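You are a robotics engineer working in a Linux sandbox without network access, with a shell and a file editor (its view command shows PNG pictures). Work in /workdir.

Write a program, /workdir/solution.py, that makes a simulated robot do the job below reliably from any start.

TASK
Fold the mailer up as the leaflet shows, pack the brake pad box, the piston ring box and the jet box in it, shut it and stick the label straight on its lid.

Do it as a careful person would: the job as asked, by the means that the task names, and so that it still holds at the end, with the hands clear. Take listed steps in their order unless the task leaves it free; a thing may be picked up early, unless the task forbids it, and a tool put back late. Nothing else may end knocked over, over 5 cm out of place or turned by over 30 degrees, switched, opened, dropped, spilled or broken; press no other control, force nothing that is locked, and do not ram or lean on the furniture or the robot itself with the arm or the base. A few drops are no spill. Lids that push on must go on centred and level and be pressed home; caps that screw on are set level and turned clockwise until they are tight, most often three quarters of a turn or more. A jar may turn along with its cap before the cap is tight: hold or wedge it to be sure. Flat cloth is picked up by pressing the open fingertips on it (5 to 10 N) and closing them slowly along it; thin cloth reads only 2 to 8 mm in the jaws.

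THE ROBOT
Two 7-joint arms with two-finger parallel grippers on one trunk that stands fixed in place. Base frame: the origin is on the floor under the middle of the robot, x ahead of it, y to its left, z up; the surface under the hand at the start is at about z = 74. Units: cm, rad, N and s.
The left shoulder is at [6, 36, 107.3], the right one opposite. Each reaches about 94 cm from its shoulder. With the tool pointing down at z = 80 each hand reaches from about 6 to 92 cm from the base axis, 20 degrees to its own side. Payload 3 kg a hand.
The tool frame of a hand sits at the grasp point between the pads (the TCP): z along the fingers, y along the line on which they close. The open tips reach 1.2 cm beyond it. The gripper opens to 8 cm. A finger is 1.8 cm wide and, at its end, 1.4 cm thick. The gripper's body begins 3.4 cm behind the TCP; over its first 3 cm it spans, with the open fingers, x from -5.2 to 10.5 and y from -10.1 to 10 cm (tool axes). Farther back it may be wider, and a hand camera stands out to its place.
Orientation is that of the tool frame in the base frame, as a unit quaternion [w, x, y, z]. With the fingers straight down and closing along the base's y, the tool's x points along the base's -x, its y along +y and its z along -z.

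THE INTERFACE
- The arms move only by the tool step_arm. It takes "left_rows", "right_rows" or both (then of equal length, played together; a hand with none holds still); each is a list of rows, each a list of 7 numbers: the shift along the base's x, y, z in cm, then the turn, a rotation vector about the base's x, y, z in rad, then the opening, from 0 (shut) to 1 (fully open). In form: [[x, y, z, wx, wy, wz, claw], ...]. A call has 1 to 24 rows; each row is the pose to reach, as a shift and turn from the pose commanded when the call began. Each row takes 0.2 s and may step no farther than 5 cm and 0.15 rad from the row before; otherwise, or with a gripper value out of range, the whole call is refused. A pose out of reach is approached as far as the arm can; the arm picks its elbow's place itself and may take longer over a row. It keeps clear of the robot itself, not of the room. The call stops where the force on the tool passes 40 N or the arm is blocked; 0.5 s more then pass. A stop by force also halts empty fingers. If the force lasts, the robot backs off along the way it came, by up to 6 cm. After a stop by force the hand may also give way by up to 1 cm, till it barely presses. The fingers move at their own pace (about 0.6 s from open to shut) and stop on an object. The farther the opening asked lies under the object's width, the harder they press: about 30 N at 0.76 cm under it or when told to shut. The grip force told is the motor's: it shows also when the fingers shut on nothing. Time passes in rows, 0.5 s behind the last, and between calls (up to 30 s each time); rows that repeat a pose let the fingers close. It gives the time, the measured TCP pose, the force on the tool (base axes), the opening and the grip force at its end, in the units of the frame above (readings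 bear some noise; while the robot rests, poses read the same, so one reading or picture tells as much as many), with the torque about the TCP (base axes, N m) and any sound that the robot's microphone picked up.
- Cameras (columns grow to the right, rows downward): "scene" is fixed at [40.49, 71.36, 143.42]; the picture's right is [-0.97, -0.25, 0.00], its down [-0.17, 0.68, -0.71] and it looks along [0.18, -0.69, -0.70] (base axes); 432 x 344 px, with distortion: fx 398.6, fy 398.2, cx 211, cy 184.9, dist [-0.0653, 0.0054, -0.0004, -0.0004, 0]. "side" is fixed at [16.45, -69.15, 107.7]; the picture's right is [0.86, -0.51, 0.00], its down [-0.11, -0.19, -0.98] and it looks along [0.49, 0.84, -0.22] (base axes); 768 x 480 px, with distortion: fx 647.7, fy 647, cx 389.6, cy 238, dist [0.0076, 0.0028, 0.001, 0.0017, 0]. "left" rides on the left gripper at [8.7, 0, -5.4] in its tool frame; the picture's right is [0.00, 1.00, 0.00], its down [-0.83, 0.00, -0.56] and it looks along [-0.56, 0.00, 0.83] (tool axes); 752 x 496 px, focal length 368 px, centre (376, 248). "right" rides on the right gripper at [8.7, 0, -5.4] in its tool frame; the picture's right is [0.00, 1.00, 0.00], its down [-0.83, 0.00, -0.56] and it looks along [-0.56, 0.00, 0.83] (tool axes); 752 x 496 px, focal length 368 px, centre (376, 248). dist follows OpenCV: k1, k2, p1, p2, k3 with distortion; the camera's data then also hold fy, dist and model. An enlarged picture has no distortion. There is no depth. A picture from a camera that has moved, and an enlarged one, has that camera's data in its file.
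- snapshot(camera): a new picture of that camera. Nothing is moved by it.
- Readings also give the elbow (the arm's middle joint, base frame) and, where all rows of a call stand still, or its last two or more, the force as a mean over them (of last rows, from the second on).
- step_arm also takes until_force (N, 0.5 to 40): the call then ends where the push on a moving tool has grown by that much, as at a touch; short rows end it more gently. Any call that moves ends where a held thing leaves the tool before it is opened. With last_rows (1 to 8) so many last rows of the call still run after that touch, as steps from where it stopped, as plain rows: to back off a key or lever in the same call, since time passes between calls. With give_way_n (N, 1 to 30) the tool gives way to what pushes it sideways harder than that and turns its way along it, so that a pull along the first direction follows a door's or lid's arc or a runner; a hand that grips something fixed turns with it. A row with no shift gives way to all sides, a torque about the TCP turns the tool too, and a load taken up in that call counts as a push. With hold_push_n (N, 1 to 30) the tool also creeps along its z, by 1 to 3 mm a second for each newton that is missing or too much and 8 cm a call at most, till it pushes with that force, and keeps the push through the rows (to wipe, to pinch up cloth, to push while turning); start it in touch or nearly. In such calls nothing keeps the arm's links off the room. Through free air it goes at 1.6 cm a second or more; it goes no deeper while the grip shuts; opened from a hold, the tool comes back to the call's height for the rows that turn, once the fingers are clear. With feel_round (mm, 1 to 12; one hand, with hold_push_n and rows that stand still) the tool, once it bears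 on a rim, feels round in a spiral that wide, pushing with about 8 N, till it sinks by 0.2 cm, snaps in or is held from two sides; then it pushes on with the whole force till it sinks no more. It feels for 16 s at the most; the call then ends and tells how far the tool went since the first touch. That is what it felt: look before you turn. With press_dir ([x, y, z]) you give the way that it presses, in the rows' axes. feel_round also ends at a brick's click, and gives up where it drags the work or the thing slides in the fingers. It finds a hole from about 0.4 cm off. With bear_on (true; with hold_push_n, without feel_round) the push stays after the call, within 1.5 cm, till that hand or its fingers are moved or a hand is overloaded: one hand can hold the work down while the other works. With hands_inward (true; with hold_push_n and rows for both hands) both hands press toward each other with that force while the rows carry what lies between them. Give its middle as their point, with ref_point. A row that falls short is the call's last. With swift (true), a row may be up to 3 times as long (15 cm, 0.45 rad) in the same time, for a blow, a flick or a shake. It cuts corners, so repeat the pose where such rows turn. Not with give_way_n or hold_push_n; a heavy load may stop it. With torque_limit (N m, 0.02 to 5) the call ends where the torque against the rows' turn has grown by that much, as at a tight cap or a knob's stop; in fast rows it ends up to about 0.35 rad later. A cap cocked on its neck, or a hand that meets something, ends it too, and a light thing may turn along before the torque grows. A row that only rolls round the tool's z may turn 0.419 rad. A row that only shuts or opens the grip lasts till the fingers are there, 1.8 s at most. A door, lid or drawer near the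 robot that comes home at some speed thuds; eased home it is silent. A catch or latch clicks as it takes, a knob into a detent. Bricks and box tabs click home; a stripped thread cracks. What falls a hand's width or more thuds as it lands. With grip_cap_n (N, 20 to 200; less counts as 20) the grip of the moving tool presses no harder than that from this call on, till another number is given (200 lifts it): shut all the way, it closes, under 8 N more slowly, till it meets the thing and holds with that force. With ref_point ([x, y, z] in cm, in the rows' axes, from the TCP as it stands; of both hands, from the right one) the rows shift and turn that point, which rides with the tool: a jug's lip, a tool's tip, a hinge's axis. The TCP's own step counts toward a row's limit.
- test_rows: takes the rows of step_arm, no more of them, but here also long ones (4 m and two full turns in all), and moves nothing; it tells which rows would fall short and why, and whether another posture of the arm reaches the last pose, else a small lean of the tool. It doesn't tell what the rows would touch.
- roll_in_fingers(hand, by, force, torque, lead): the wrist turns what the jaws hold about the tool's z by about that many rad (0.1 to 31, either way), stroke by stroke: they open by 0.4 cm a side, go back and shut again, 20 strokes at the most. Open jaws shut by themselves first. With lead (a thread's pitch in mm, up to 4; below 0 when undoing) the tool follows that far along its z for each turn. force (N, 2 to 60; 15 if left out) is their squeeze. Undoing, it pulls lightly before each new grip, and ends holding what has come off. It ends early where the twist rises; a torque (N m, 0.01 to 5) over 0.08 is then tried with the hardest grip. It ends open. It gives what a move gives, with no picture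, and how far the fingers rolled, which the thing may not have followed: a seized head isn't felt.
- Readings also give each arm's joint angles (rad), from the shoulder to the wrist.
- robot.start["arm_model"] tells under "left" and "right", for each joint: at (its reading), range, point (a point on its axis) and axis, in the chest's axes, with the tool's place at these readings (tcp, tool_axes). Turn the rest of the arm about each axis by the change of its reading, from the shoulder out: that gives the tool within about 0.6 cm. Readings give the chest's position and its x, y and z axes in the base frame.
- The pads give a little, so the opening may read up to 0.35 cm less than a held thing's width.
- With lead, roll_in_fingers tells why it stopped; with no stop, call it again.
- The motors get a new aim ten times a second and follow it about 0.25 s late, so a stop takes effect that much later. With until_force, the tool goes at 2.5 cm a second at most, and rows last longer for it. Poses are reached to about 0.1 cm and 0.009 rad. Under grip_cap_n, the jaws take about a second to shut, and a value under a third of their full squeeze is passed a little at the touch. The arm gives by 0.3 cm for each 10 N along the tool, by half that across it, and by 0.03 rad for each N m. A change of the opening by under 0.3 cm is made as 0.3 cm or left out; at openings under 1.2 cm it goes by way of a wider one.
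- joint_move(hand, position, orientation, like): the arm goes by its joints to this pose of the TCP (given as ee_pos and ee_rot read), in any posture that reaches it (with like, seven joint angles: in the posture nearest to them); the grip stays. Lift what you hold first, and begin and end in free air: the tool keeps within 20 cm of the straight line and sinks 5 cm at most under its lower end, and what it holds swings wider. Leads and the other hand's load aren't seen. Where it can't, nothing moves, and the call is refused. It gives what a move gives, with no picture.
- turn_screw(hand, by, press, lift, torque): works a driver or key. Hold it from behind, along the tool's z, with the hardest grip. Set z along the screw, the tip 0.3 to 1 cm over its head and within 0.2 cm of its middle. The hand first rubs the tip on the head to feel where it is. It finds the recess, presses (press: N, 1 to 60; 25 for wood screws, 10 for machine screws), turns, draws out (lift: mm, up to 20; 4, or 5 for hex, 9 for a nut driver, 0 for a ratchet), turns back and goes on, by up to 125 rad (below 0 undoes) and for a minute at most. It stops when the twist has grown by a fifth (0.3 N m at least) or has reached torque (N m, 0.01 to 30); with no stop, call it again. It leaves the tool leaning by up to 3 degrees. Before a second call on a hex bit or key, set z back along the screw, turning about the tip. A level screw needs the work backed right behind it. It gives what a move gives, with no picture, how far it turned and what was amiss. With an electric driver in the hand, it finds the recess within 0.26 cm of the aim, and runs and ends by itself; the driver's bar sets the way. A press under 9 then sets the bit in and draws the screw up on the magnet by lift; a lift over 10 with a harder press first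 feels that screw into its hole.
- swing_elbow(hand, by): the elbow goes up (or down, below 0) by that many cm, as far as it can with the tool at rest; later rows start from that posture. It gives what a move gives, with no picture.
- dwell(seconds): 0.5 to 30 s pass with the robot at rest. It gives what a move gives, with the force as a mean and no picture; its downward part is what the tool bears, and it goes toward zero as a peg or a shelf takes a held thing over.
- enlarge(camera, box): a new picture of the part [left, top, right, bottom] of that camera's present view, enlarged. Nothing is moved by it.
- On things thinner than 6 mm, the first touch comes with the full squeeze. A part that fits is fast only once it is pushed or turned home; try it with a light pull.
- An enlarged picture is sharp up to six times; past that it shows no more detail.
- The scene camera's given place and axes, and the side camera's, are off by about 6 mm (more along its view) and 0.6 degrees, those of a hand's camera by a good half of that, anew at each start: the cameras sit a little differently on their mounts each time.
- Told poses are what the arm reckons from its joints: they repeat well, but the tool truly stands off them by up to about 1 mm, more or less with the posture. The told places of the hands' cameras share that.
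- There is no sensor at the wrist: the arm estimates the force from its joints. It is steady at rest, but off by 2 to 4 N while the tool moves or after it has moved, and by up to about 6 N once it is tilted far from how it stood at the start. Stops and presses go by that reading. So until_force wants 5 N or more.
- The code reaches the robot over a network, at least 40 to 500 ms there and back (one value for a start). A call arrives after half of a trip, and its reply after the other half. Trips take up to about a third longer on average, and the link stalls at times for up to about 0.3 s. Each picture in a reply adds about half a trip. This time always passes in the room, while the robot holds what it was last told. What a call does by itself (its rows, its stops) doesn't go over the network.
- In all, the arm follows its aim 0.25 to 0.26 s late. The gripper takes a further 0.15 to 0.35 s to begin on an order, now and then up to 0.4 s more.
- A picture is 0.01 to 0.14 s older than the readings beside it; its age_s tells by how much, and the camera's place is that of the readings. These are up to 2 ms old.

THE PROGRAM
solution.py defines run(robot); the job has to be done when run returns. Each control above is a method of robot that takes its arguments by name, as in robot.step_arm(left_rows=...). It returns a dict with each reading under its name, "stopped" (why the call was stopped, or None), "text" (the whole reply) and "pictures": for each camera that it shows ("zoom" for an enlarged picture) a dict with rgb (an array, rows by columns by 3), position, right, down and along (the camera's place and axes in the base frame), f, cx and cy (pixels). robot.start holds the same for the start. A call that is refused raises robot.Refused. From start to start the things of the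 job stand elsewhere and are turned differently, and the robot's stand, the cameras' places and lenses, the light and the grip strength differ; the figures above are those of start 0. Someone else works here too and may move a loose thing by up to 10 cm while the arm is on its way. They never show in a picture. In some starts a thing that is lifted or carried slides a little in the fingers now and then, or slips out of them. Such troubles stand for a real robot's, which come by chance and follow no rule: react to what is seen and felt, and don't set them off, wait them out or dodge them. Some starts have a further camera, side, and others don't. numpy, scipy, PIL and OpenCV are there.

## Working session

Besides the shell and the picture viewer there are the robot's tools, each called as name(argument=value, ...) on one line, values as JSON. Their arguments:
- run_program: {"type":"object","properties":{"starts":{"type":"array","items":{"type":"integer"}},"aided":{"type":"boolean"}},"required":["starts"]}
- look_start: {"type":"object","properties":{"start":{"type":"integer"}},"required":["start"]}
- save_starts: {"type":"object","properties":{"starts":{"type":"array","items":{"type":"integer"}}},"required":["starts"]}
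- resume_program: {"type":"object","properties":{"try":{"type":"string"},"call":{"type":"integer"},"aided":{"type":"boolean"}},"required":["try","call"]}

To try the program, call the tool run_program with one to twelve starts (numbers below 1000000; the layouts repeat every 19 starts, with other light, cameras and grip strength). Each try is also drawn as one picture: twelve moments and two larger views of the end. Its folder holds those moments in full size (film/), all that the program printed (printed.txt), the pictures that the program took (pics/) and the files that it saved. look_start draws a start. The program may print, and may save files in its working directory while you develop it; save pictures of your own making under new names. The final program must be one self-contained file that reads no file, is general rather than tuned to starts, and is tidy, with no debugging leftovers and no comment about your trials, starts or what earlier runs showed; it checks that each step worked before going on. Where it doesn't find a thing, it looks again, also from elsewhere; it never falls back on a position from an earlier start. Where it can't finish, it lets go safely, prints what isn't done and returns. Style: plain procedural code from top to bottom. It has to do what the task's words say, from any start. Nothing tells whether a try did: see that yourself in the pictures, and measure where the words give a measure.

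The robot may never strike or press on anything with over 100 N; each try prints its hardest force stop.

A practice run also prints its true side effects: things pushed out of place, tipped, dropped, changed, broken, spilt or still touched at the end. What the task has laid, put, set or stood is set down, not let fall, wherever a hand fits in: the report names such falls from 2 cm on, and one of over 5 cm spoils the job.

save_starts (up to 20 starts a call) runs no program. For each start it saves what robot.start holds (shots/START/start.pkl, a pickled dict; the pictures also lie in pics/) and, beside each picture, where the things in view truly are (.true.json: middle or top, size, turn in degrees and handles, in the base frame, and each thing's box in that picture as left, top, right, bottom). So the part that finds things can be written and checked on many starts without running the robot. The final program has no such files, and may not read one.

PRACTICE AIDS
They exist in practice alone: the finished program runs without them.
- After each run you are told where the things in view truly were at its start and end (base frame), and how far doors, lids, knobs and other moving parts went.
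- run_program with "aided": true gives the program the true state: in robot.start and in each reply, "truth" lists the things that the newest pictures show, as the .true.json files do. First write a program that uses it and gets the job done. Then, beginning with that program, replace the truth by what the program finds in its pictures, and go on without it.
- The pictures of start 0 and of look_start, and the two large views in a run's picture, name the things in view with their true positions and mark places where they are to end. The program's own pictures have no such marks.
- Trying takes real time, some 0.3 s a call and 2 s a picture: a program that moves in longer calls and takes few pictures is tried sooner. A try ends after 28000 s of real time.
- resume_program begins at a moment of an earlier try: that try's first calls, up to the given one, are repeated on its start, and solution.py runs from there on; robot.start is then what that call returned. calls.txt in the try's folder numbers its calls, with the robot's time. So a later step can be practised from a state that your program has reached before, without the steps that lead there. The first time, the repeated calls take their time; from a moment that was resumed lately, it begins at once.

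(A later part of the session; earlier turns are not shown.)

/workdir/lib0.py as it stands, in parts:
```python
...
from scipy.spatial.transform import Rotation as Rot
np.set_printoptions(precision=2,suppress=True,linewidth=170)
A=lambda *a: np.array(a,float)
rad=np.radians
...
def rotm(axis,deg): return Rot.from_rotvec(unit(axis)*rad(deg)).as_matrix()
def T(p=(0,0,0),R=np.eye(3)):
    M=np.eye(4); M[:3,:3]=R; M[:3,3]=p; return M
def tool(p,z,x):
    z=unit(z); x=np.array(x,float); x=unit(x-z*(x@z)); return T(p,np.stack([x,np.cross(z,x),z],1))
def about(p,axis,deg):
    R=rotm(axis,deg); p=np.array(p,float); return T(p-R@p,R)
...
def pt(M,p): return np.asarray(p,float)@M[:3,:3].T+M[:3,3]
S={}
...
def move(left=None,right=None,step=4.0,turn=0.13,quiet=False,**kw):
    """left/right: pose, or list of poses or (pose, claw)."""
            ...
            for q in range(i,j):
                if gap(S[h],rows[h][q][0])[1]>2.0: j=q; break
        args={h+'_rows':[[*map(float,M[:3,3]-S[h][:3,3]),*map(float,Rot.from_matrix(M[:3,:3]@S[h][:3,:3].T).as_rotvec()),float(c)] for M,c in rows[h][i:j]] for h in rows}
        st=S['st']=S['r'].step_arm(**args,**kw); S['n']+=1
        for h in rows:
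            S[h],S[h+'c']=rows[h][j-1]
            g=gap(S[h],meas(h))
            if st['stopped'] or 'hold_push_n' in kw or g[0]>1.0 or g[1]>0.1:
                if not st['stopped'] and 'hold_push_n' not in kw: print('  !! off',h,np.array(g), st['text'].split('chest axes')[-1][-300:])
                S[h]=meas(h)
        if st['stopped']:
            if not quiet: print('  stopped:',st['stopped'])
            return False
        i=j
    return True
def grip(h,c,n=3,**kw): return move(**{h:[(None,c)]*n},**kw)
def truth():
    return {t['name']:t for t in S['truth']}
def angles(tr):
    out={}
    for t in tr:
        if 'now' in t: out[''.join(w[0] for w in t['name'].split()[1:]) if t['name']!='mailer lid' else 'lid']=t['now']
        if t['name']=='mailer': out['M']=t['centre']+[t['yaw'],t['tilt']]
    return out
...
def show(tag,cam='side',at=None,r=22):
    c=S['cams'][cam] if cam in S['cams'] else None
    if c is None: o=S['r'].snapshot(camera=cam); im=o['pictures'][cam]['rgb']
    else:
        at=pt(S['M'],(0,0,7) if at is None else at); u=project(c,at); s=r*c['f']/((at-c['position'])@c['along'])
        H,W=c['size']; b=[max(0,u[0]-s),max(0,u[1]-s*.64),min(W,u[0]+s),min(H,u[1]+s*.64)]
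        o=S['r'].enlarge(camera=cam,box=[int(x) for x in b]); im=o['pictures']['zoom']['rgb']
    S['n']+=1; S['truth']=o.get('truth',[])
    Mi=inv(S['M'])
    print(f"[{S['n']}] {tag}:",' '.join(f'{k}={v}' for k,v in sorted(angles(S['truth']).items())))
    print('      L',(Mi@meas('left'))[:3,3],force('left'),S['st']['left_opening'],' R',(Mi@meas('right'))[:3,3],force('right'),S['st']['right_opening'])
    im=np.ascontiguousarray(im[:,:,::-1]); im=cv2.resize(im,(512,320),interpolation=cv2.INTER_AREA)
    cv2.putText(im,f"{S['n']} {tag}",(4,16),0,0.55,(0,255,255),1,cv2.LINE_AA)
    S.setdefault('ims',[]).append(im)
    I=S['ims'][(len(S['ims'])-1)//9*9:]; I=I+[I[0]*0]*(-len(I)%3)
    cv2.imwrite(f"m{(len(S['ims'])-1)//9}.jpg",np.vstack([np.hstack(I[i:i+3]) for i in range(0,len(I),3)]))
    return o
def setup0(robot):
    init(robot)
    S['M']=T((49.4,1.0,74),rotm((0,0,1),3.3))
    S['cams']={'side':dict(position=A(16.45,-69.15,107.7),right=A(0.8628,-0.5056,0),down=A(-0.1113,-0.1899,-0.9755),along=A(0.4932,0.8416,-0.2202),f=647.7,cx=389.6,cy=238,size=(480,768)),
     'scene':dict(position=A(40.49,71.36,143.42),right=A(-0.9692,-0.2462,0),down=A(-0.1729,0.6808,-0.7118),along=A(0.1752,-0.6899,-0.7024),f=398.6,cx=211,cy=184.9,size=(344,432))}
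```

run_program(starts=[0], aided=true)

```text
start 0: the program ran to its end; ended at 78 s after 37 calls; force stops 0; side effects: parcel is still touched; picture: runs/008_start0/film.png
truly, at the start (base frame, cm): mailer middle [49.4, 1.0, 74.1], turned -87.0 degrees; brake pad box middle [58.8, 34.4, 74.9], turned -2.0 degrees; mailer inside top [49.8, 1.0, 74.3], turned -87.0 degrees; piston ring box middle [67.0, 32.9, 74.8], turned -112.0 degrees; jet box middle [69.6, 21.7, 74.8], turned -85.0 degrees; label middle [71.1, -24.0, 81.5], turned -107.0 degrees; label feeder middle [75.0, -25.2, 77.7], turned -107.0 degrees; mailer right back ear middle [59.6, -10.7, 74.1], turned to 0.0 degrees (shut 90.0, open 0.0); mailer right lid wing middle [69.3, -9.3, 74.1], turned to 0.0 degrees (shut 90.0, open 0.0); mailer right wall top middle [50.3, -16.3, 74.1], turned to 0.0 degrees (shut 90.0, open 0.0); mailer right outer wall middle [50.1, -12.4, 74.1], turned to 0.0 degrees (shut 90.0, open 0.0); mailer right inner wall middle [50.6, -20.1, 74.1], turned to 0.0 degrees (shut 90.0, open 0.0); mailer left inner wall middle [48.2, 22.0, 74.1], turned to 0.0 degrees (shut 90.0, open 0.0); mailer back wall middle [59.1, 1.5, 74.1], turned to -0.0 degrees (shut 90.0, open 0.0); mailer left wall top middle [48.4, 18.2, 74.1], turned to 0.0 degrees (shut 90.0, open 0.0); mailer lid middle [68.6, 2.0, 74.1], turned to -0.0 degrees (shut 90.0, open 0.0)
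truly, at the end (base frame, cm): mailer middle [46.9, 0.5, 74.1], turned -83.0 degrees; brake pad box middle [58.8, 34.4, 74.9], turned -2.0 degrees; mailer inside top [47.3, 0.6, 74.3], turned -83.0 degrees; piston ring box middle [67.0, 32.9, 74.8], turned -112.0 degrees; jet box middle [69.6, 21.7, 74.8], turned -85.0 degrees; label middle [71.1, -24.0, 81.5], turned -107.0 degrees; mailer left outer wall middle [45.3, 13.8, 74.2], turned to 0.0 degrees (shut 90.0, open 0.0); mailer front wall middle [37.2, -0.6, 74.2], turned to 0.0 degrees (shut 90.0, open 0.0); mailer left back ear middle [55.0, 13.8, 74.2], turned to 0.0 degrees (shut 90.0, open 0.0); mailer back wall middle [56.5, 1.6, 74.1], turned to 0.0 degrees (shut 90.0, open 0.0); mailer left wall top middle [44.9, 17.7, 74.2], turned to -0.0 degrees (shut 90.0, open 0.0); mailer right front ear middle [38.8, -12.7, 74.2], turned to 0.0 degrees (shut 90.0, open 0.0); mailer left front ear middle [35.9, 11.6, 74.2], turned to 0.0 degrees (shut 90.0, open 0.0); mailer left inner wall middle [44.4, 21.5, 74.2], turned to -0.0 degrees (shut 90.0, open 0.0); mailer right outer wall middle [48.4, -12.8, 74.2], turned to 0.0 degrees (shut 90.0, open 0.0); mailer left lid wing middle [64.7, 14.0, 74.2], turned to 0.0 degrees (shut 90.0, open 0.0)
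truly, parts that move: mailer right back ear turns from 90 (shut) to 0 (open) degrees: 0 at the start, 0 to 0 on the way, 0 at the end; mailer right lid wing turns from 90 (shut) to 0 (open) degrees: 0 at the start, 0 to 0 on the way, 0 at the end; mailer right wall top turns from 90 (shut) to 0 (open) degrees: 0 at the start, 0 to 0 on the way, -0 at the end; mailer right outer wall turns from 90 (shut) to 0 (open) degrees: 0 at the start, 0 to 0 on the way, 0 at the end; mailer right inner wall turns from 90 (shut) to 0 (open) degrees: 0 at the start, 0 to 0 on the way, 0 at the end; mailer left inner wall turns from 90 (shut) to 0 (open) degrees: 0 at the start, 0 to 0 on the way, -0 at the end; mailer back wall turns from 90 (shut) to 0 (open) degrees: -0 at the start, -0 to -0 on the way, 0 at the end; mailer left wall top turns from 90 (shut) to 0 (open) degrees: 0 at the start, 0 to 0 on the way, -0 at the end
[46.8, 0.6, 74.1, -84.0, 0] bw=-0.0 fw=0.0 lbe=0.0 lfe=0.0 liw=-0.0 llw=0.0 low=0.0 lwt=-0.0 rfe=0.0 row=0.0
      L [3.08 6.97 1.53] [3.2 0.4 6.5] 0.0  R [-13.87  -3.98  -0.34] [2.  0.7 1.5] 0.0
[17] at70: M=[46.8, 0.5, 74.1, -83.0, 0] bw=-0.0 fw=0.0 lbe=0.0 lfe=0.0 liw=-0.0 llw=0.0 low=0.0 lwt=-0.0 rfe=0.0 row=0.0
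      L [3.02 6.97 1.52] [1.5 1.3 5.7] 0.0  R [-9.59 -3.95  6.03] [-0.4  0.5  1.8] 0.0
[19] rel70: M=[46.8, 0.5, 74.1, -83.0, 0] bw=-0.0 fw=0.0 lbe=0.0 lfe=0.0 lid=0.0 liw=-0.0 llw=0.0 low=0.0 lwt=-0.0 rfe=0.0
      L [3.02 6.96 1.52] [1.7 0.9 5.3] 0.0  R [-13.83  -3.98   1.37] [0.8 1.5 1.8] 0.0
[21] at90: M=[46.8, 0.5, 74.1, -83.0, 0] bw=0.0 fw=0.0 lbe=0.0 lfe=0.0 liw=-0.0 llw=0.0 low=0.0 lwt=-0.0 rfe=0.0 row=0.0
      L [3.03 6.96 1.52] [1.1 0.9 6.4] 0.0  R [-7.52 -4.02  6.41] [-1.3  1.1  0.7] 0.0
[23] rel90: M=[46.8, 0.5, 74.1, -83.0, 0] bw=0.0 fw=0.0 lbe=0.0 lfe=0.0 liw=-0.0 llw=0.0 low=0.0 lwt=-0.0 rfe=0.0 row=0.0
      L [3.03 6.96 1.52] [1.6 1.  5.6] 0.0  R [-12.65  -4.01   3.26] [1.4 0.6 1.7] 0.0
[25] at110: M=[46.8, 0.5, 74.1, -83.0, 0] bw=-0.0 fw=0.0 lbe=0.0 lfe=0.0 liw=-0.0 low=0.0 lwt=-0.0 rfe=0.0 row=0.0 rwt=-0.0
      L [3.03 6.96 1.52] [0.6 1.6 6.3] 0.0  R [-5.32 -3.94  6.4 ] [1.1 0.  0.9] 0.0
[27] rel110: M=[46.8, 0.5, 74.1, -83.0, 0] bw=0.0 fw=0.0 lbe=0.0 lfe=0.0 liw=-0.0 llw=0.0 low=0.0 lwt=-0.0 rfe=0.0 row=0.0
      L [3.03 6.96 1.52] [1.8 1.1 5.7] 0.0  R [-11.4   -3.97   4.83] [1.6 0.5 0.3] 0.0
[29] at130: M=[46.8, 0.5, 74.1, -83.0, 0] bw=-0.0 fw=0.0 lbe=0.0 lfe=0.0 liw=-0.0 low=0.0 lwt=-0.0 rfe=0.0 row=0.0 rwt=-0.0
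      L [3.02 6.96 1.52] [0.6 1.2 7. ] 0.0  R [-3.46 -3.94  5.58] [0.6 0.3 0.7] 0.0
[31] rel130: M=[46.8, 0.5, 74.1, -83.0, 0] bw=0.0 fw=0.0 lbe=0.0 lfe=0.0 liw=-0.0 llw=0.0 low=0.0 lwt=-0.0 rfe=0.0 row=0.0
      L [3.02 6.96 1.52] [1.9 1.1 5.5] 0.0  R [-9.57 -3.96  5.95] [-0.4  0.2  1. ] 0.0
[33] at150: M=[47.0, 0.7, 74.1, -83.0, 0] bw=0.0 fw=0.0 lbe=0.0 lfe=0.0 liw=-0.0 low=0.0 lwt=-0.0 rfe=0.0 row=0.0 rwt=-0.0
      L [3.32 7.13 1.52] [8.6 5.4 6. ] 0.0  R [-2.17 -3.92  4.58] [-10.4  -6.9   7.9] 0.0
[35] rel150: M=[46.9, 0.5, 74.1, -83.0, 0] bw=0.0 fw=0.0 lbe=0.0 lfe=0.0 liw=-0.0 llw=0.0 low=0.0 lwt=-0.0 rfe=0.0 row=0.0
      L [3.   6.98 1.53] [0.3 1.2 8.2] 0.0  R [-7.5  -3.96  6.41] [-0.2  0.9  0.4] 0.0
[36] later: M=[46.9, 0.5, 74.1, -83.0, 0] bw=0.0 fw=0.0 lbe=0.0 lfe=0.0 liw=-0.0 llw=0.0 low=0.0 lwt=-0.0 rfe=0.0 row=0.0
      L [3.   6.98 1.53] [0.3 1.2 8.2] 0.0  R [-7.5  -3.96  6.41] [-0.2  0.9  0.4] 0.0
```

View /workdir/runs/008_start0/m0.jpg

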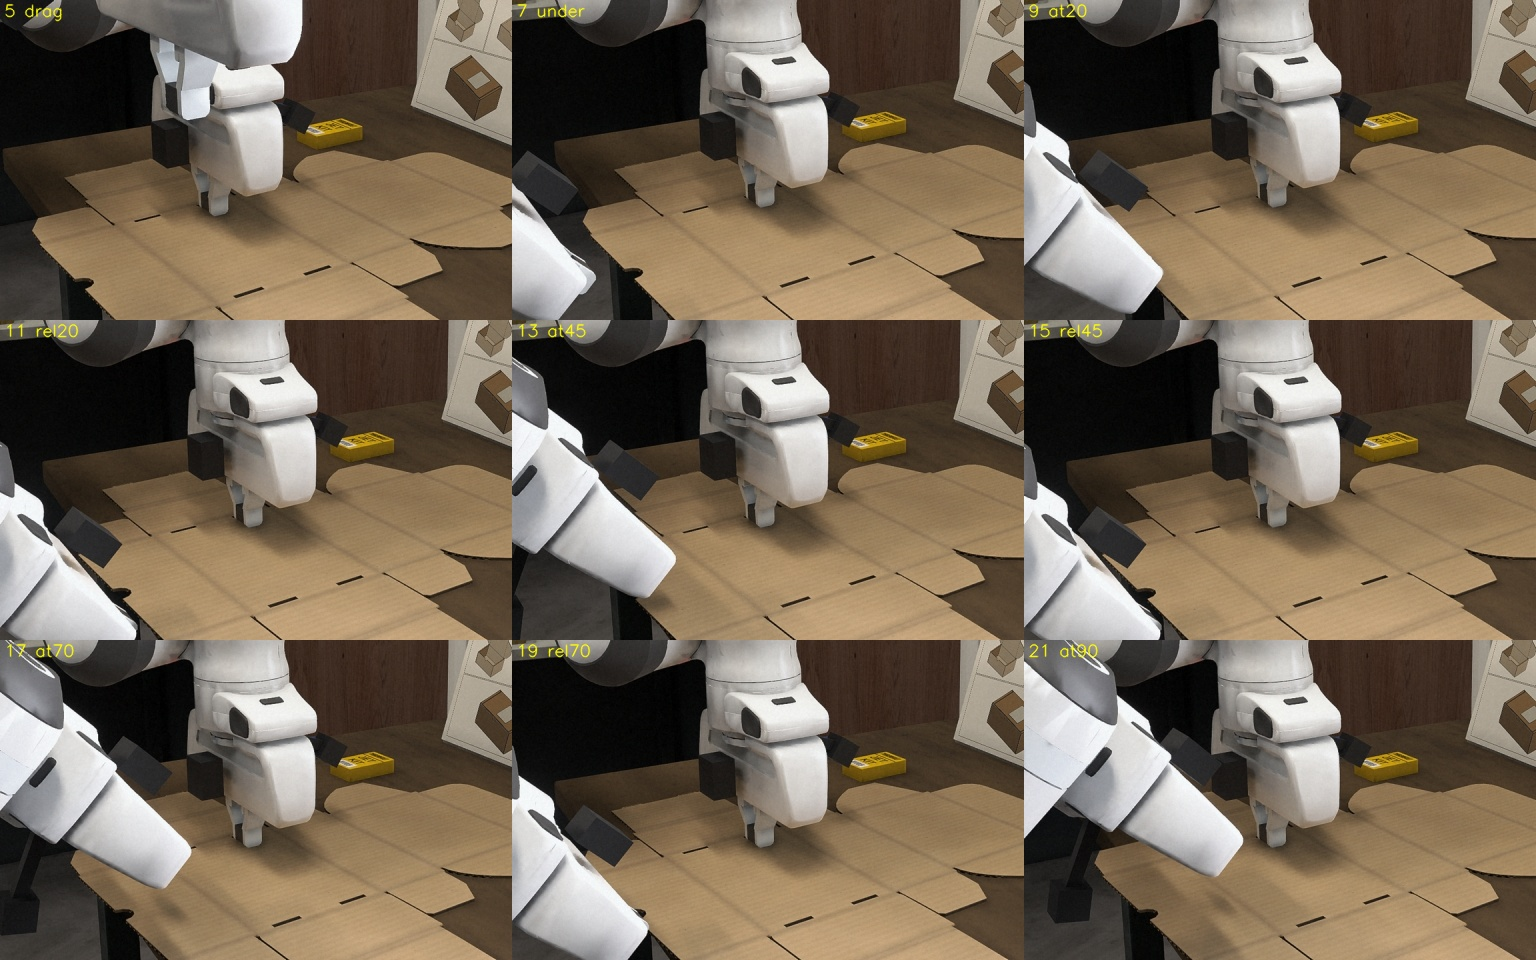

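```bash
cd /workdir; head -16 runs/008_start0/printed.txt | cut -c1-120; head -12 runs/008_start0/calls.txt
```

```text
  stopped: stopped in row 9 (left hand): the force on the tool changed by as much as was asked; the commanded pose now l
[5] drag: M=[46.8, 0.6, 74.1, -85.0, 0] bw=0.0 fw=0.0 lbe=0.0 lfe=0.0 lid=-0.0 liw=-0.0 llw=0.0 low=0.0 lwt=0.0 rbe=0.0
      L [-0.37  6.97  1.54] [4.8 0.5 4.5] 0.0  R [-14.97 -19.98  20.  ] [1.6 0.  1.8] 0.0
  !! off right [5.81 0.01] : [[1.0, 0.0, 0.0001], [0.0, 1.0, 0.0], [-0.0001, 0.0, 1.0]]
[7] under: M=[46.7, 0.6, 74.1, -85.0, 0] bw=-0.0 fw=0.0 lbe=0.0 lfe=0.0 lid=0.0 liw=-0.0 llw=0.0 low=0.0 lwt=0.0 rfe=0.0
      L [3.08 6.98 1.53] [2.8 0.6 6.8] 0.0  R [-17.7   -3.81   3.18] [ 1.8 -0.1  1.4] 0.0
[9] at20: M=[46.7, 0.6, 74.1, -85.0, 0] bw=-0.0 fw=1.2 lbe=0.0 lfe=0.0 liw=-0.0 llw=0.0 low=0.0 lwt=0.0 rfe=0.0 row=-0.0
      L [3.08 6.98 1.53] [3.  1.1 6.8] 0.0  R [-13.56  -3.96   2.49] [0.8 1.3 0.9] 0.0
[11] rel20: M=[46.7, 0.6, 74.1, -85.0, 0] bw=0.0 fw=0.0 lbe=0.0 lfe=0.0 liw=-0.0 llw=0.0 low=0.0 lwt=-0.0 rfe=0.0 row=0.
      L [3.09 6.98 1.53] [3.  1.  6.5] 0.0  R [-13.9   -3.97  -0.35] [0.1 0.9 1.2] 0.0
[13] at45: M=[46.8, 0.6, 74.1, -84.0, 0] bw=-0.0 fw=-0.0 lbe=0.0 lfe=0.0 liw=-0.0 llw=0.0 low=0.0 lwt=-0.0 rfe=0.0 row=0
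      L [3.08 6.97 1.53] [3.1 0.5 6.6] 0.0  R [-11.67  -4.03   4.51] [-0.1  0.1  0.7] 0.0
[15] rel45: M=[46.8, 0.6, 74.1, -84.0, 0] bw=-0.0 fw=0.0 lbe=0.0 lfe=0.0 liw=-0.0 llw=0.0 low=0.0 lwt=-0.0 rfe=0.0 row=0
      L [3.08 6.97 1.53] [3.2 0.4 6.5] 0.0  R [-13.87  -3.98  -0.34] [2.  0.7 1.5] 0.0
[17] at70: M=[46.8, 0.5, 74.1, -83.0, 0] bw=-0.0 fw=0.0 lbe=0.0 lfe=0.0 liw=-0.0 llw=0.0 low=0.0 lwt=-0.0 rfe=0.0 row=0.
      L [3.02 6.97 1.52] [1.5 1.3 5.7] 0.0  R [-9.59 -3.95  6.03] [-0.4  0.5  1.8] 0.0
1 3.0 s step_arm
2 6.2 s step_arm
3 8.7 s step_arm
4 10.6 s step_arm
5 10.7 s enlarge
6 13.2 s step_arm
7 13.3 s enlarge
8 15.7 s step_arm
9 15.8 s enlarge
10 17.6 s step_arm
11 17.7 s enlarge
12 20.1 s step_arm
```

```bash
cd /workdir; python3 - <<'E'
s=open('lib0.py').read()
s=s.replace("st['text'].split('chest axes')[-1][-300:])","extra(st))")
s=s.replace("def grip(","def extra(st): return [l for l in st['text'].split('\\n') if not l.startswith(('clock','left_','right_','chest','left joints','right joints'))]\ndef grip(")
s=s.replace("print('  stopped:',st['stopped'])","print('  stopped:',st['stopped'][:90])")
s=s.replace("""' '.join(f'{k}={v}' for k,v in sorted(angles(S['truth']).items())))""","""' '.join(f'{k}={v}' for k,v in sorted(angles(S['truth']).items()) if k=='M' or abs(v)>0.25),end=' |')""")
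s=s.replace("print('      L',","print(' L',").replace("precision=2","precision=1")
s+='''
def trueM():
    m=truth()['mailer']; S['M']=T((*m['centre'][:2],74),rotm((0,0,1),m['yaw']+90)); return S['M']
'''
open('lib0.py','w').write(s)
E
cat > e1.py <<'E'
def run(robot):
    setup0(robot); M=S['M']; D=(0,0,-1)
    show('s'); M=trueM()
    def sp(ang,r=6.3,v=-4,lean=45,off=0.0):
        # closed finger tip under the front wall folded by ang
        H=about((-6.13,0,0.15),(0,1,0),ang)
        p=pt(H,(-6.13-r,v,-off))
        z=A(np.sin(rad(lean)),0,-np.cos(rad(lean))); x=A(-np.cos(rad(lean)),0,-np.sin(rad(lean)))
        return M@tool(p,z,x)@T((0.75,0,-1.05))
    move(right=[T((-2,0,8))@sp(0,off=1.5),T((-2,0,0))@sp(0,off=1.),sp(0,r=6.0,off=1.)])
    show('under')
    for a0,a in ((0,20),(10,45),(25,70),(45,90),(60,110),(70,130)):
        move(right=[sp(x,r=5.9,lean=45 if x<90 else 45-(x-90)*.6) for x in np.arange(a0,a+1,5)],step=1)
        show(f'at{a}')
        move(right=[sp(x,r=5.9,lean=45 if x<90 else 45-(x-90)*.6) for x in np.arange(a,max(a-75,-6)-1,-5)],step=1)
        show(f'rel{a}')
    robot.dwell(seconds=20)
    show('later')
E
cat lib0.py e1.py > solution.py
```

```text
(no output)
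```

resume_program(try="008_start0", call=4, aided=true)

```text
start 0: the program ran to its end; ended at 74 s after 29 calls; force stops 0; side effects: parcel is still touched; picture: runs/009_start0/film.png
truly, at the start (base frame, cm): mailer middle [49.4, 1.0, 74.1], turned -87.0 degrees; brake pad box middle [58.8, 34.4, 74.9], turned -2.0 degrees; mailer inside top [49.8, 1.0, 74.3], turned -87.0 degrees; piston ring box middle [67.0, 32.9, 74.8], turned -112.0 degrees; jet box middle [69.6, 21.7, 74.8], turned -85.0 degrees; label middle [71.1, -24.0, 81.5], turned -107.0 degrees; label feeder middle [75.0, -25.2, 77.7], turned -107.0 degrees; mailer right back ear middle [59.6, -10.7, 74.1], turned to 0.0 degrees (shut 90.0, open 0.0); mailer right lid wing middle [69.3, -9.3, 74.1], turned to 0.0 degrees (shut 90.0, open 0.0); mailer right wall top middle [50.3, -16.3, 74.1], turned to 0.0 degrees (shut 90.0, open 0.0); mailer right outer wall middle [50.1, -12.4, 74.1], turned to 0.0 degrees (shut 90.0, open 0.0); mailer right inner wall middle [50.6, -20.1, 74.1], turned to 0.0 degrees (shut 90.0, open 0.0); mailer left inner wall middle [48.2, 22.0, 74.1], turned to 0.0 degrees (shut 90.0, open 0.0); mailer back wall middle [59.1, 1.5, 74.1], turned to -0.0 degrees (shut 90.0, open 0.0); mailer left wall top middle [48.4, 18.2, 74.1], turned to 0.0 degrees (shut 90.0, open 0.0); mailer lid middle [68.6, 2.0, 74.1], turned to -0.0 degrees (shut 90.0, open 0.0)
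truly, at the end (base frame, cm): mailer middle [49.0, 0.9, 74.1], turned -74.0 degrees; brake pad box middle [58.8, 34.4, 74.9], turned -2.0 degrees; mailer inside top [49.4, 1.0, 74.3], turned -74.0 degrees; piston ring box middle [67.0, 32.9, 74.8], turned -112.0 degrees; jet box middle [69.8, 22.9, 74.8], turned -103.0 degrees; label middle [71.1, -24.0, 81.5], turned -107.0 degrees; mailer front wall middle [40.2, -1.6, 75.9], turned to 29.5 degrees (shut 90.0, open 0.0); mailer left outer wall middle [45.3, 13.8, 74.2], turned to 0.5 degrees (shut 90.0, open 0.0); mailer left back ear middle [54.8, 15.4, 74.2], turned to 1.2 degrees (shut 90.0, open 0.0); mailer left wall top middle [44.2, 17.5, 74.2], turned to -0.0 degrees (shut 90.0, open 0.0); mailer back wall middle [58.3, 3.6, 74.1], turned to -0.0 degrees (shut 90.0, open 0.0); mailer left front ear middle [36.8, 10.1, 75.8], turned to 0.0 degrees (shut 90.0, open 0.0); mailer right front ear middle [43.7, -13.4, 75.8], turned to 0.0 degrees (shut 90.0, open 0.0); mailer left inner wall middle [43.1, 21.2, 74.3], turned to -0.0 degrees (shut 90.0, open 0.0); mailer left lid wing middle [64.4, 17.2, 74.2], turned to 1.1 degrees (shut 90.0, open 0.0); mailer right outer wall middle [52.7, -12.0, 74.1], turned to -0.0 degrees (shut 90.0, open 0.0)
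truly, parts that move: mailer right back ear turns from 90 (shut) to 0 (open) degrees: 0 at the start, 0 to 0 on the way, 0 at the end; mailer right lid wing turns from 90 (shut) to 0 (open) degrees: 0 at the start, 0 to 0 on the way, 0 at the end; mailer right wall top turns from 90 (shut) to 0 (open) degrees: 0 at the start, 0 to 0 on the way, 0 at the end; mailer right outer wall turns from 90 (shut) to 0 (open) degrees: 0 at the start, 0 to 0 on the way, -0 at the end; mailer right inner wall turns from 90 (shut) to 0 (open) degrees: 0 at the start, 0 to 0 on the way, 0 at the end; mailer left inner wall turns from 90 (shut) to 0 (open) degrees: 0 at the start, 0 to 0 on the way, -0 at the end; mailer back wall turns from 90 (shut) to 0 (open) degrees: -0 at the start, -0 to 7.8 on the way, -0 at the end; mailer left wall top turns from 90 (shut) to 0 (open) degrees: 0 at the start, 0 to 0 on the way, -0 at the end
[1] s: M=[46.8, 0.6, 74.1, -85.0, 0] | L [-0.4  7.   1.5] [4.8 0.5 4.5] 0.0  R [-15. -20.  20.] [1.6 0.  1.8] 0.0
[3] under: M=[46.9, 0.6, 74.2, -84.0, 0] fw=1.5 | L [2.4 7.2 1.5] [3.4 0.9 3.4] 0.0  R [-13.5  -4.   -0.8] [-3.7 -1.7 -0.6] 0.0
[5] at20: M=[47.1, 0.5, 74.6, -83.0, 4] bw=3.7 fw=13.7 lbe=0.4 llw=0.4 low=1.0 | L [2.5 7.1 1.8] [3.  0.5 6.7] 0.0  R [-13.1  -4.    2.2] [-3.  -0.9 -2.2] 0.0
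[7] rel20: M=[47.1, 0.6, 74.1, -83.0, 0] fw=4.4 lbe=0.4 llw=0.4 low=0.6 | L [2.4 7.2 1.5] [1.9 1.6 4.1] 0.0  R [-13.4  -4.   -0.3] [-2.  -1.9  1.8] 0.0
[9] at45: M=[47.5, 0.6, 75.1, -81.0, 8] bw=7.8 fw=22.8 lbe=0.5 llw=0.5 low=2.0 | L [2.6 7.1 2.1] [5.3 2.6 8.1] 0.0  R [-11.7  -4.    4.5] [-3.3 -2.3 -3.1] 0.0
[11] rel45: M=[47.2, 0.6, 74.1, -81.0, 0] fw=7.8 lbe=0.5 llw=0.5 low=0.6 | L [2.4 7.2 1.5] [1.3 2.2 5.3] 0.0  R [-13.3  -4.   -0.2] [-2.1  0.7  5. ] 0.0
[13] at70: M=[48.0, 0.6, 74.7, -77.0, 5] bw=5.1 fw=46.9 lbe=0.5 llw=0.5 low=1.2 | L [2.6 7.2 1.9] [4.5 1.6 5.3] 0.0  R [-9.7 -4.1  5.9] [-4.3 -2.8  1.3] 0.0
[15] rel70: M=[47.7, 0.6, 74.1, -78.0, 0] fw=20.8 lbe=1.0 llw=1.0 low=0.6 | L [2.3 7.2 1.5] [-0.1  0.9  4.8] 0.0  R [-13.3  -4.   -0.3] [0.  0.  1.1] 0.0
[17] at90: M=[49.2, 0.9, 74.3, -73.0, 1] bw=1.1 fw=63.5 lbe=1.0 llw=1.0 | L [2.5 7.2 1.6] [2.7 1.6 5.3] 0.0  R [-7.6 -4.2  6.3] [-3.1 -2.9  0.7] 0.0
[19] rel90: M=[49.0, 0.9, 74.1, -74.0, 0] fw=29.5 lbe=1.2 llw=1.1 low=0.5 | L [2.3 7.2 1.5] [0.6 0.3 5.9] 0.0  R [-13.1  -4.    1.8] [1.3 1.3 2.3] 0.0
[21] at110: M=[49.0, 0.9, 74.1, -74.0, 0] fw=29.5 lbe=1.2 low=0.5 | L [2.3 7.2 1.5] [0.  0.9 6.6] 0.0  R [-5.5 -4.   6.2] [-0.2  0.6  0.5] 0.0
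[23] rel110: M=[49.0, 0.9, 74.1, -74.0, 0] fw=29.5 lbe=1.2 llw=1.1 low=0.5 | L [2.3 7.2 1.5] [1.  0.1 5.1] 0.0  R [-12.3  -4.    3.6] [0.7 0.6 1.7] 0.0
[25] at130: M=[49.0, 0.9, 74.1, -74.0, 0] fw=29.5 lbe=1.2 low=0.5 | L [2.3 7.2 1.5] [-0.6  0.9  7.4] 0.0  R [-3.5 -3.9  5.5] [0.9 0.7 1.8] 0.0
[27] rel130: M=[49.0, 0.9, 74.1, -74.0, 0] fw=29.5 lbe=1.2 llw=1.1 low=0.5 | L [2.3 7.2 1.5] [0.7 0.2 5.8] 0.0  R [-10.9  -4.    5.1] [1.5 0.9 0.5] 0.0
[28] later: M=[49.0, 0.9, 74.1, -74.0, 0] fw=29.5 lbe=1.2 llw=1.1 low=0.5 | L [2.3 7.2 1.5] [0.7 0.2 5.8] 0.0  R [-10.9  -4.    5.1] [1.5 0.9 0.5] 0.0
```

```bash
cd /workdir; cat > e1.py <<'E'
def run(robot):
    setup0(robot); M=S['M']; D=(0,0,-1)
    move(left=(M@tool((3,12,15),D,(0,1,0)),1),right=(M@tool((-15,-20,20),D,(-1,0,0)),0))
    move(left=M@tool((1,0,2.2),D,(1,0,0)))
    move(left=M@tool((1,0,0.5),D,(1,0,0)),step=0.1,until_force=5,quiet=True)
    grip('left',1,3,hold_push_n=8)
    M2=M@T((-3.5,0,0))
    move(left=T((M2@T((0,0,0)))[:3,3]-M[:3,3])@S['left'],step=0.5,hold_push_n=8)
    show('drag'); M=trueM()
    move(left=[T((0,0,1))@S['left'],M@tool((1.5,3,2.0),D,(1,0,0))])
    move(left=M@tool((1.5,3,0.5),D,(1,0,0)),step=0.1,until_force=5,quiet=True)
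    grip('left',1,4,hold_push_n=20,bear_on=True)
    def sp(ang,r=5.6,v=-2.8,lean=None,off=0.0):
        if lean is None: lean=45 if ang<110 else 45-(ang-110)*.7
        H=about((-6.13,0,0.15),(0,1,0),ang)
        p=pt(H,(-6.13-r,v,-off))
        z=A(np.sin(rad(lean)),0,-np.cos(rad(lean))); x=A(-np.cos(rad(lean)),0,-np.sin(rad(lean)))
        return M@tool(p,z,x)@T((0.75,0,-1.05))
    move(right=[T((-2,0,8))@sp(0,off=1.5),T((-2,0,0))@sp(0,off=1.),sp(0,r=6.0,off=1.)])
    show('under')
    def arc(a0,a1): move(right=[sp(x) for x in np.linspace(a0,a1,int(abs(a1-a0)/5)+1)],step=1)
    arc(0,60); show('at60'); arc(60,10); show('rel')
    arc(10,60); robot.dwell(seconds=15); show('at60 long'); arc(60,10); show('rel')
    arc(10,90); show('at90'); arc(90,25); show('rel')
    arc(25,90); show('at90 again'); arc(90,25); show('rel')
    arc(25,120); show('at120'); arc(120,45); show('rel')
    arc(45,120)
    move(left=[T((0,0,0.5))@S['left'],T((10,10,6))@S['left']])
    arc(120,150); show('at150'); arc(150,60); show('rel')
E
cat lib0.py e1.py > solution.py
```

```text
(no output)
```

run_program(starts=[0], aided=true)

```text
start 0: the program ran to its end; ended at 82 s after 38 calls; force stops 1, the hardest at 40 N; side effects: none; picture: runs/010_start0/film.png
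truly, at the start (base frame, cm): mailer middle [49.4, 1.0, 74.1], turned -87.0 degrees; brake pad box middle [58.8, 34.4, 74.9], turned -2.0 degrees; mailer inside top [49.8, 1.0, 74.3], turned -87.0 degrees; piston ring box middle [67.0, 32.9, 74.8], turned -112.0 degrees; jet box middle [69.6, 21.7, 74.8], turned -85.0 degrees; label middle [71.1, -24.0, 81.5], turned -107.0 degrees; label feeder middle [75.0, -25.2, 77.7], turned -107.0 degrees; mailer right back ear middle [59.6, -10.7, 74.1], turned to 0.0 degrees (shut 90.0, open 0.0); mailer right lid wing middle [69.3, -9.3, 74.1], turned to 0.0 degrees (shut 90.0, open 0.0); mailer right wall top middle [50.3, -16.3, 74.1], turned to 0.0 degrees (shut 90.0, open 0.0); mailer right outer wall middle [50.1, -12.4, 74.1], turned to 0.0 degrees (shut 90.0, open 0.0); mailer right inner wall middle [50.6, -20.1, 74.1], turned to 0.0 degrees (shut 90.0, open 0.0); mailer left inner wall middle [48.2, 22.0, 74.1], turned to 0.0 degrees (shut 90.0, open 0.0); mailer back wall middle [59.1, 1.5, 74.1], turned to -0.0 degrees (shut 90.0, open 0.0); mailer left wall top middle [48.4, 18.2, 74.1], turned to 0.0 degrees (shut 90.0, open 0.0); mailer lid middle [68.6, 2.0, 74.1], turned to -0.0 degrees (shut 90.0, open 0.0)
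truly, at the end (base frame, cm): mailer middle [54.5, 1.5, 74.2], turned -81.0 degrees; brake pad box middle [58.8, 34.4, 74.9], turned -2.0 degrees; mailer inside top [54.9, 1.6, 74.3], turned -81.0 degrees; piston ring box middle [67.0, 32.9, 74.8], turned -112.0 degrees; jet box middle [69.6, 21.7, 74.8], turned -85.0 degrees; label middle [71.1, -24.0, 81.5], turned -107.0 degrees; mailer left back ear middle [62.0, 15.1, 74.2], turned to 0.0 degrees (shut 90.0, open 0.0); mailer left outer wall middle [52.3, 14.7, 74.2], turned to 0.0 degrees (shut 90.0, open 0.0); mailer front wall middle [46.3, 0.2, 76.9], turned to 52.4 degrees (shut 90.0, open 0.0); mailer left wall top middle [51.7, 18.6, 74.2], turned to 0.0 degrees (shut 90.0, open 0.0); mailer left inner wall middle [51.1, 22.4, 74.2], turned to 0.0 degrees (shut 90.0, open 0.0); mailer back wall middle [64.1, 3.1, 74.2], turned to -0.0 degrees (shut 90.0, open 0.0); mailer right front ear middle [48.3, -11.9, 76.9], turned to 0.0 degrees (shut 90.0, open 0.0); mailer left lid wing middle [71.7, 15.8, 74.2], turned to 0.0 degrees (shut 90.0, open 0.0); mailer left front ear middle [44.4, 12.3, 76.9], turned to 0.0 degrees (shut 90.0, open 0.0); mailer lid middle [73.5, 4.6, 74.2], turned to 0.0 degrees (shut 90.0, open 0.0)
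truly, parts that move: mailer right back ear turns from 90 (shut) to 0 (open) degrees: 0 at the start, 0 to 0 on the way, 0 at the end; mailer right lid wing turns from 90 (shut) to 0 (open) degrees: 0 at the start, 0 to 0 on the way, 0 at the end; mailer right wall top turns from 90 (shut) to 0 (open) degrees: 0 at the start, 0 to 0 on the way, 0 at the end; mailer right outer wall turns from 90 (shut) to 0 (open) degrees: 0 at the start, 0 to 0 on the way, 0 at the end; mailer right inner wall turns from 90 (shut) to 0 (open) degrees: 0 at the start, 0 to 0 on the way, 0 at the end; mailer left inner wall turns from 90 (shut) to 0 (open) degrees: 0 at the start, 0 to 0 on the way, 0 at the end; mailer back wall turns from 90 (shut) to 0 (open) degrees: -0 at the start, -0 to 0.1 on the way, -0 at the end; mailer left wall top turns from 90 (shut) to 0 (open) degrees: 0 at the start, 0 to 0 on the way, 0 at the end
[6] drag: M=[47.2, 0.7, 74.1, -87.0, 0] | L [-2.4 -0.1  1.5] [5.8 0.3 8.4] 7.99  R [-15. -20.  20.] [ 0.3 -0.2  1.4] 0.0
[11] under: M=[47.3, 0.7, 74.1, -87.0, 0] fw=1.8 | L [1.5 3.  1.5] [-2.6  1.7 20.1] 7.99  R [-13.5  -2.9  -0.8] [-3.7  0.2  0.6] 0.0
[13] at60: M=[47.4, 0.7, 74.1, -86.0, 0] fw=59.6 | L [1.5 3.  1.5] [-0.3  1.7 19.3] 7.99  R [-10.4  -2.8   5.2] [-3.7 -0.2 -1.7] 0.0
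[15] rel: M=[47.4, 0.7, 74.1, -86.0, 0] fw=27.4 | L [1.5 3.  1.5] [ 0.1  1.6 18.9] 7.99  R [-13.   -2.8   1.2] [0.8 0.  2.3] 0.0
[17] at60 long: M=[47.4, 0.7, 74.1, -86.0, 0] fw=59.5 | L [1.5 3.  1.5] [ 0.1  1.3 19. ] 7.99  R [-10.5  -2.8   5.1] [-3.6  0.1 -1.3] 0.0
[19] rel: M=[47.4, 0.6, 74.1, -86.0, 0] fw=32.9 | L [1.6 3.  1.5] [ 0.3  0.  20.6] 7.99  R [-13.   -2.9   1.2] [-0.9  1.2  3.1] 0.0
[21] at90: M=[47.4, 0.6, 74.1, -86.0, 0] fw=88.7 | L [1.6 3.  1.5] [ 0.3 -0.3 20.6] 7.99  R [-7.7 -2.8  6. ] [-4.3  0.2  0.2] 0.0
[23] rel: M=[47.4, 0.6, 74.1, -86.0, 0] fw=43.5 | L [1.6 3.  1.5] [ 0.5 -0.1 20.2] 7.99  R [-12.6  -2.8   2.6] [1.  0.3 1.8] 0.0
[25] at90 again: M=[47.4, 0.6, 74.1, -86.0, 0] fw=88.8 | L [1.6 3.  1.5] [ 0.3  0.  20.8] 7.99  R [-7.7 -2.8  6. ] [-4.1  2.1 -0.2] 0.0
[27] rel: M=[47.4, 0.6, 74.1, -86.0, 0] fw=45.9 | L [1.6 3.  1.5] [ 0.7  0.  20.5] 7.99  R [-12.6  -2.8   2.7] [1.5 0.9 2.6] 0.0
  stopped: stopped in row 20 (left hand): the force on the tool passed its limit at 40 N (the reading
[29] at120: M=[52.4, 1.5, 74.2, -82.0, 0] fw=61.1 | L [1.8 3.1 1.5] [ 2.  -0.8 -1. ] 7.99  R [-5.1 -2.9  5.7] [ 0.4 -0.4  0.5] 0.0
[31] rel: M=[52.8, 1.5, 74.2, -82.0, 0] fw=52.4 | L [1.8 3.1 1.5] [ 1.1  0.  -1.4] 7.99  R [-11.5  -2.8   4.2] [0.6 1.5 1.6] 0.0
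[35] at150: M=[54.5, 1.7, 74.2, -81.0, 0] fw=60.7 | L [12.4 12.5  7.5] [ 1.5  1.7 -1.8] 7.99  R [-2.5 -2.8  4. ] [-0.3 -1.5  2.3] 0.0
[37] rel: M=[54.5, 1.5, 74.2, -81.0, 0] fw=52.4 | L [12.4 12.5  7.5] [ 0.3  0.1 -1.4] 7.99  R [-10.4  -2.8   5.1] [0.3 0.  0.5] 0.0
```

```bash
cd /workdir; grep -n "" runs/010_start0/calls.txt | sed -n 26,33p; cat > e1.py <<'E'
def run(robot):
    setup0(robot); M=S['M']; D=(0,0,-1)
    show('s'); M=trueM()
    move(left=[T((0,0,1))@S['left'],M@tool((15,3,2.0),D,(1,0,0))])
    move(left=M@tool((15,3,0.5),D,(1,0,0)),step=0.1,until_force=5,quiet=True)
    grip('left',1,4,hold_push_n=20,bear_on=True)
    def sp(ang,r=5.6,v=-2.8,lean=None,off=0.0):
        if lean is None: lean=45 if ang<100 else 45-(ang-100)*.5
        H=about((-6.13,0,0.15),(0,1,0),ang)
        p=pt(H,(-6.13-r,v,-off))
        z=A(np.sin(rad(lean)),0,-np.cos(rad(lean))); x=A(-np.cos(rad(lean)),0,-np.sin(rad(lean)))
        return M@tool(p,z,x)@T((0.75,0,-1.15))
    def arc(a0,a1): move(right=[sp(x) for x in np.linspace(a0,a1,int(abs(a1-a0)/6)+1)],step=1)
    arc(25,120); show('at120'); arc(120,40); show('rel')
    arc(40,150); show('at150'); arc(150,60); show('rel')
    arc(60,172); show('at172'); arc(172,65); show('rel')
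    arc(65,172); robot.dwell(seconds=10); show('at172'); arc(172,70); show('rel')
    arc(70,172); robot.dwell(seconds=30); show('at172'); arc(172,70); show('rel')
    robot.dwell(seconds=30);  show('later')
E
cat lib0.py e1.py > solution.py
```

```text
26:26 57.5 s enlarge
27:27 60.9 s step_arm
28:28 61.0 s enlarge
29:29 65.9 s step_arm
30:30 65.9 s enlarge
31:31 69.8 s step_arm
32:32 69.8 s enlarge
33:33 73.7 s step_arm
```

resume_program(try="010_start0", call=27, aided=true)

```text
start 0: the program crashed; ended at 92 s after 18 calls; force stops 1, the hardest at 40 N; side effects: parcel is still touched; parcel front is still touched; parcel back is still touched; picture: runs/011_start0/film.png
truly, at the start (base frame, cm): mailer middle [49.4, 1.0, 74.1], turned -87.0 degrees; brake pad box middle [58.8, 34.4, 74.9], turned -2.0 degrees; mailer inside top [49.8, 1.0, 74.3], turned -87.0 degrees; piston ring box middle [67.0, 32.9, 74.8], turned -112.0 degrees; jet box middle [69.6, 21.7, 74.8], turned -85.0 degrees; label middle [71.1, -24.0, 81.5], turned -107.0 degrees; label feeder middle [75.0, -25.2, 77.7], turned -107.0 degrees; mailer right back ear middle [59.6, -10.7, 74.1], turned to 0.0 degrees (shut 90.0, open 0.0); mailer right lid wing middle [69.3, -9.3, 74.1], turned to 0.0 degrees (shut 90.0, open 0.0); mailer right wall top middle [50.3, -16.3, 74.1], turned to 0.0 degrees (shut 90.0, open 0.0); mailer right outer wall middle [50.1, -12.4, 74.1], turned to 0.0 degrees (shut 90.0, open 0.0); mailer right inner wall middle [50.6, -20.1, 74.1], turned to 0.0 degrees (shut 90.0, open 0.0); mailer left inner wall middle [48.2, 22.0, 74.1], turned to 0.0 degrees (shut 90.0, open 0.0); mailer back wall middle [59.1, 1.5, 74.1], turned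 to -0.0 degrees (shut 90.0, open 0.0); mailer left wall top middle [48.4, 18.2, 74.1], turned to 0.0 degrees (shut 90.0, open 0.0); mailer lid middle [68.6, 2.0, 74.1], turned to -0.0 degrees (shut 90.0, open 0.0)
truly, at the end (base frame, cm): mailer middle [49.5, 0.6, 74.1], turned -86.0 degrees; brake pad box middle [58.8, 34.4, 74.9], turned -2.0 degrees; mailer inside top [49.9, 0.6, 74.3], turned -86.0 degrees; piston ring box middle [67.0, 32.9, 74.8], turned -112.0 degrees; jet box middle [69.6, 21.7, 74.8], turned -85.0 degrees; label middle [71.1, -24.0, 81.5], turned -107.0 degrees; mailer front wall middle [46.0, 0.4, 76.4], turned to 140.2 degrees (shut 90.0, open 0.0); mailer back wall middle [59.2, 1.3, 74.1], turned to 0.0 degrees (shut 90.0, open 0.0); mailer right front ear middle [46.5, -11.9, 76.7], turned to -10.2 degrees (shut 90.0, open 0.0); mailer left back ear middle [58.1, 13.5, 74.2], turned to 0.0 degrees (shut 90.0, open 0.0); mailer right outer wall middle [50.4, -12.8, 74.2], turned to 0.0 degrees (shut 90.0, open 0.0); mailer left outer wall middle [48.5, 14.0, 74.1], turned to 0.0 degrees (shut 90.0, open 0.0); mailer lid middle [68.7, 2.0, 74.2], turned to 0.0 degrees (shut 90.0, open 0.0); mailer left front ear middle [44.8, 12.5, 76.7], turned to -10.2 degrees (shut 90.0, open 0.0); mailer left wall top middle [48.2, 17.8, 74.2], turned to -0.0 degrees (shut 90.0, open 0.0); mailer right wall top middle [50.7, -16.6, 74.2], turned to -0.0 degrees (shut 90.0, open 0.0)
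truly, parts that move: mailer right back ear turns from 90 (shut) to 0 (open) degrees: 0 at the start, 0 to 0.1 on the way, 0.1 at the end; mailer right lid wing turns from 90 (shut) to 0 (open) degrees: 0 at the start, 0 to 0 on the way, 0 at the end; mailer right wall top turns from 90 (shut) to 0 (open) degrees: 0 at the start, 0 to 0 on the way, -0 at the end; mailer right outer wall turns from 90 (shut) to 0 (open) degrees: 0 at the start, 0 to 0.2 on the way, 0 at the end; mailer right inner wall turns from 90 (shut) to 0 (open) degrees: 0 at the start, 0 to 0 on the way, 0 at the end; mailer left inner wall turns from 90 (shut) to 0 (open) degrees: 0 at the start, 0 to 0 on the way, 0 at the end; mailer back wall turns from 90 (shut) to 0 (open) degrees: -0 at the start, -0 to 0.7 on the way, 0 at the end; mailer left wall top turns from 90 (shut) to 0 (open) degrees: 0 at the start, 0 to 0 on the way, -0 at the end
gs
[6] at120: M=[49.4, 0.6, 74.2, -86.0, 1] bw=0.7 fw=100.7 | L [8.1 3.  1.5] [-2.6  2.1 18.3] 7.99  R [-4.8 -2.7  5.7] [-3.   0.3  2.2] 0.0
[8] rel: M=[49.4, 0.6, 74.2, -86.0, 0] fw=50.5 | L [8.1 2.9 1.5] [-3.   2.3 19.4] 7.99  R [-11.9  -2.8   3.9] [ 0.4 -0.3  1.8] 0.0
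[10] at150: M=[49.4, 0.6, 74.1, -86.0, 0] fw=135.3 lfe=-1.5 rfe=-1.5 | L [8.1 2.9 1.5] [-3.1  2.6 20.1] 7.99  R [-2.5 -2.8  4.1] [-4.1 -3.3  6.4] 0.0
[12] rel: M=[49.4, 0.6, 74.2, -86.0, 0] fw=69.2 lfe=-1.3 rfe=-1.3 | L [8.1 2.9 1.5] [-1.9  1.8 18.6] 7.99  R [-10.5  -2.8   5.2] [0.2 1.4 1.1] 0.0
  !! off right [2.1 0.2] ['right hand out of reach, approached as far as the arm can: row 17 (row 17: the arm would meet the other arm; short by 0.6 cm and 0.052 rad)', 'stops so far: 1, the hardest at 40 N']
[14] at172: M=[49.4, 0.6, 74.1, -86.0, 0] fw=137.6 lfe=-5.3 rfe=-5.3 | L [8.1 2.9 1.5] [-3.8  4.4 23. ] 7.99  R [-2.4 -2.8  4. ] [-5.1 -3.   7.6] 0.0
  !! off right [7.7 0.5] ['right hand out of reach, approached as far as the arm can: row 1 (row 1: the arm would meet the other arm; short by 0.7 cm and 0.052 rad)', 'stops so far: 1, the hardest at 40 N']
[16] rel: M=[49.4, 0.6, 74.1, -86.0, 0] fw=137.8 lfe=-5.8 rfe=-5.8 | L [8.1 2.9 1.5] [-2.1  3.4 19.4] 7.99  R [-2.4 -2.8  4. ] [-4.9 -2.5  7.4] 0.0
  !! off right [1.3 0.1] ['right hand out of reach, approached as far as the arm can: row 23 (row 23: the arm would meet the other arm; short by 0.6 cm and 0.052 rad)', 'stops so far: 1, the hardest at 40 N']
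Traceback (most recent call last):
  File "solution.py", line 121, in run
    arc(65,172); robot.dwell(seconds=10); show('at172'); arc(172,70); show('rel')
    ~~~^^^^^^^^
  File "solution.py", line 117, in arc
    def arc(a0,a1): move(right=[sp(x) for x in np.linspace(a0,a1,int(abs(a1-a0)/6)+1)],step=1)
                    ~~~~^^^^^^^^^^^^^^^^^^^^^^^^^^^^^^^^^^^^^^^^^^^^^^^^^^^^^^^^^^^^^^^^^^^^^^
  File "solution.py", line 55, in move
    st=S['st']=S['r'].step_arm(**args,**kw); S['n']+=1
               ~~~~~~~~~~~~~~~^^^^^^^^^^^^^
Refused: row 1 steps farther than a row can; nothing moved
```

```bash
cd /workdir; head -5 runs/011_start0/printed.txt | cut -c1-220; tail -22 runs/011_start0/calls.txt | head -8
```

```text
[1] s: M=[47.4, 0.6, 74.1, -86.0, 0] fw=45.9 | L [-0.6  2.8  1.5] [ 0.7  0.  20.5] 7.99  R [-14.8  -2.9   2.6] [1.5 0.9 2.6] 0.0
  stopped: stopped in row 5 (left hand): the force on the tool passed its limit at 40 N (the readings
[6] at120: M=[49.4, 0.6, 74.2, -86.0, 1] bw=0.7 fw=100.7 | L [8.1 3.  1.5] [-2.6  2.1 18.3] 7.99  R [-4.8 -2.7  5.7] [-3.   0.3  2.2] 0.0
[8] rel: M=[49.4, 0.6, 74.2, -86.0, 0] fw=50.5 | L [8.1 2.9 1.5] [-3.   2.3 19.4] 7.99  R [-11.9  -2.8   3.9] [ 0.4 -0.3  1.8] 0.0
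[10] at150: M=[49.4, 0.6, 74.1, -86.0, 0] fw=135.3 lfe=-1.5 rfe=-1.5 | L [8.1 2.9 1.5] [-3.1  2.6 20.1] 7.99  R [-2.5 -2.8  4.1] [-4.1 -3.3  6.4] 0.0
23 53.9 s step_arm
24 53.9 s enlarge
25 57.4 s step_arm
26 57.5 s enlarge
27 60.9 s step_arm
28 61.0 s enlarge
29 62.4 s step_arm
30 64.5 s step_arm
```

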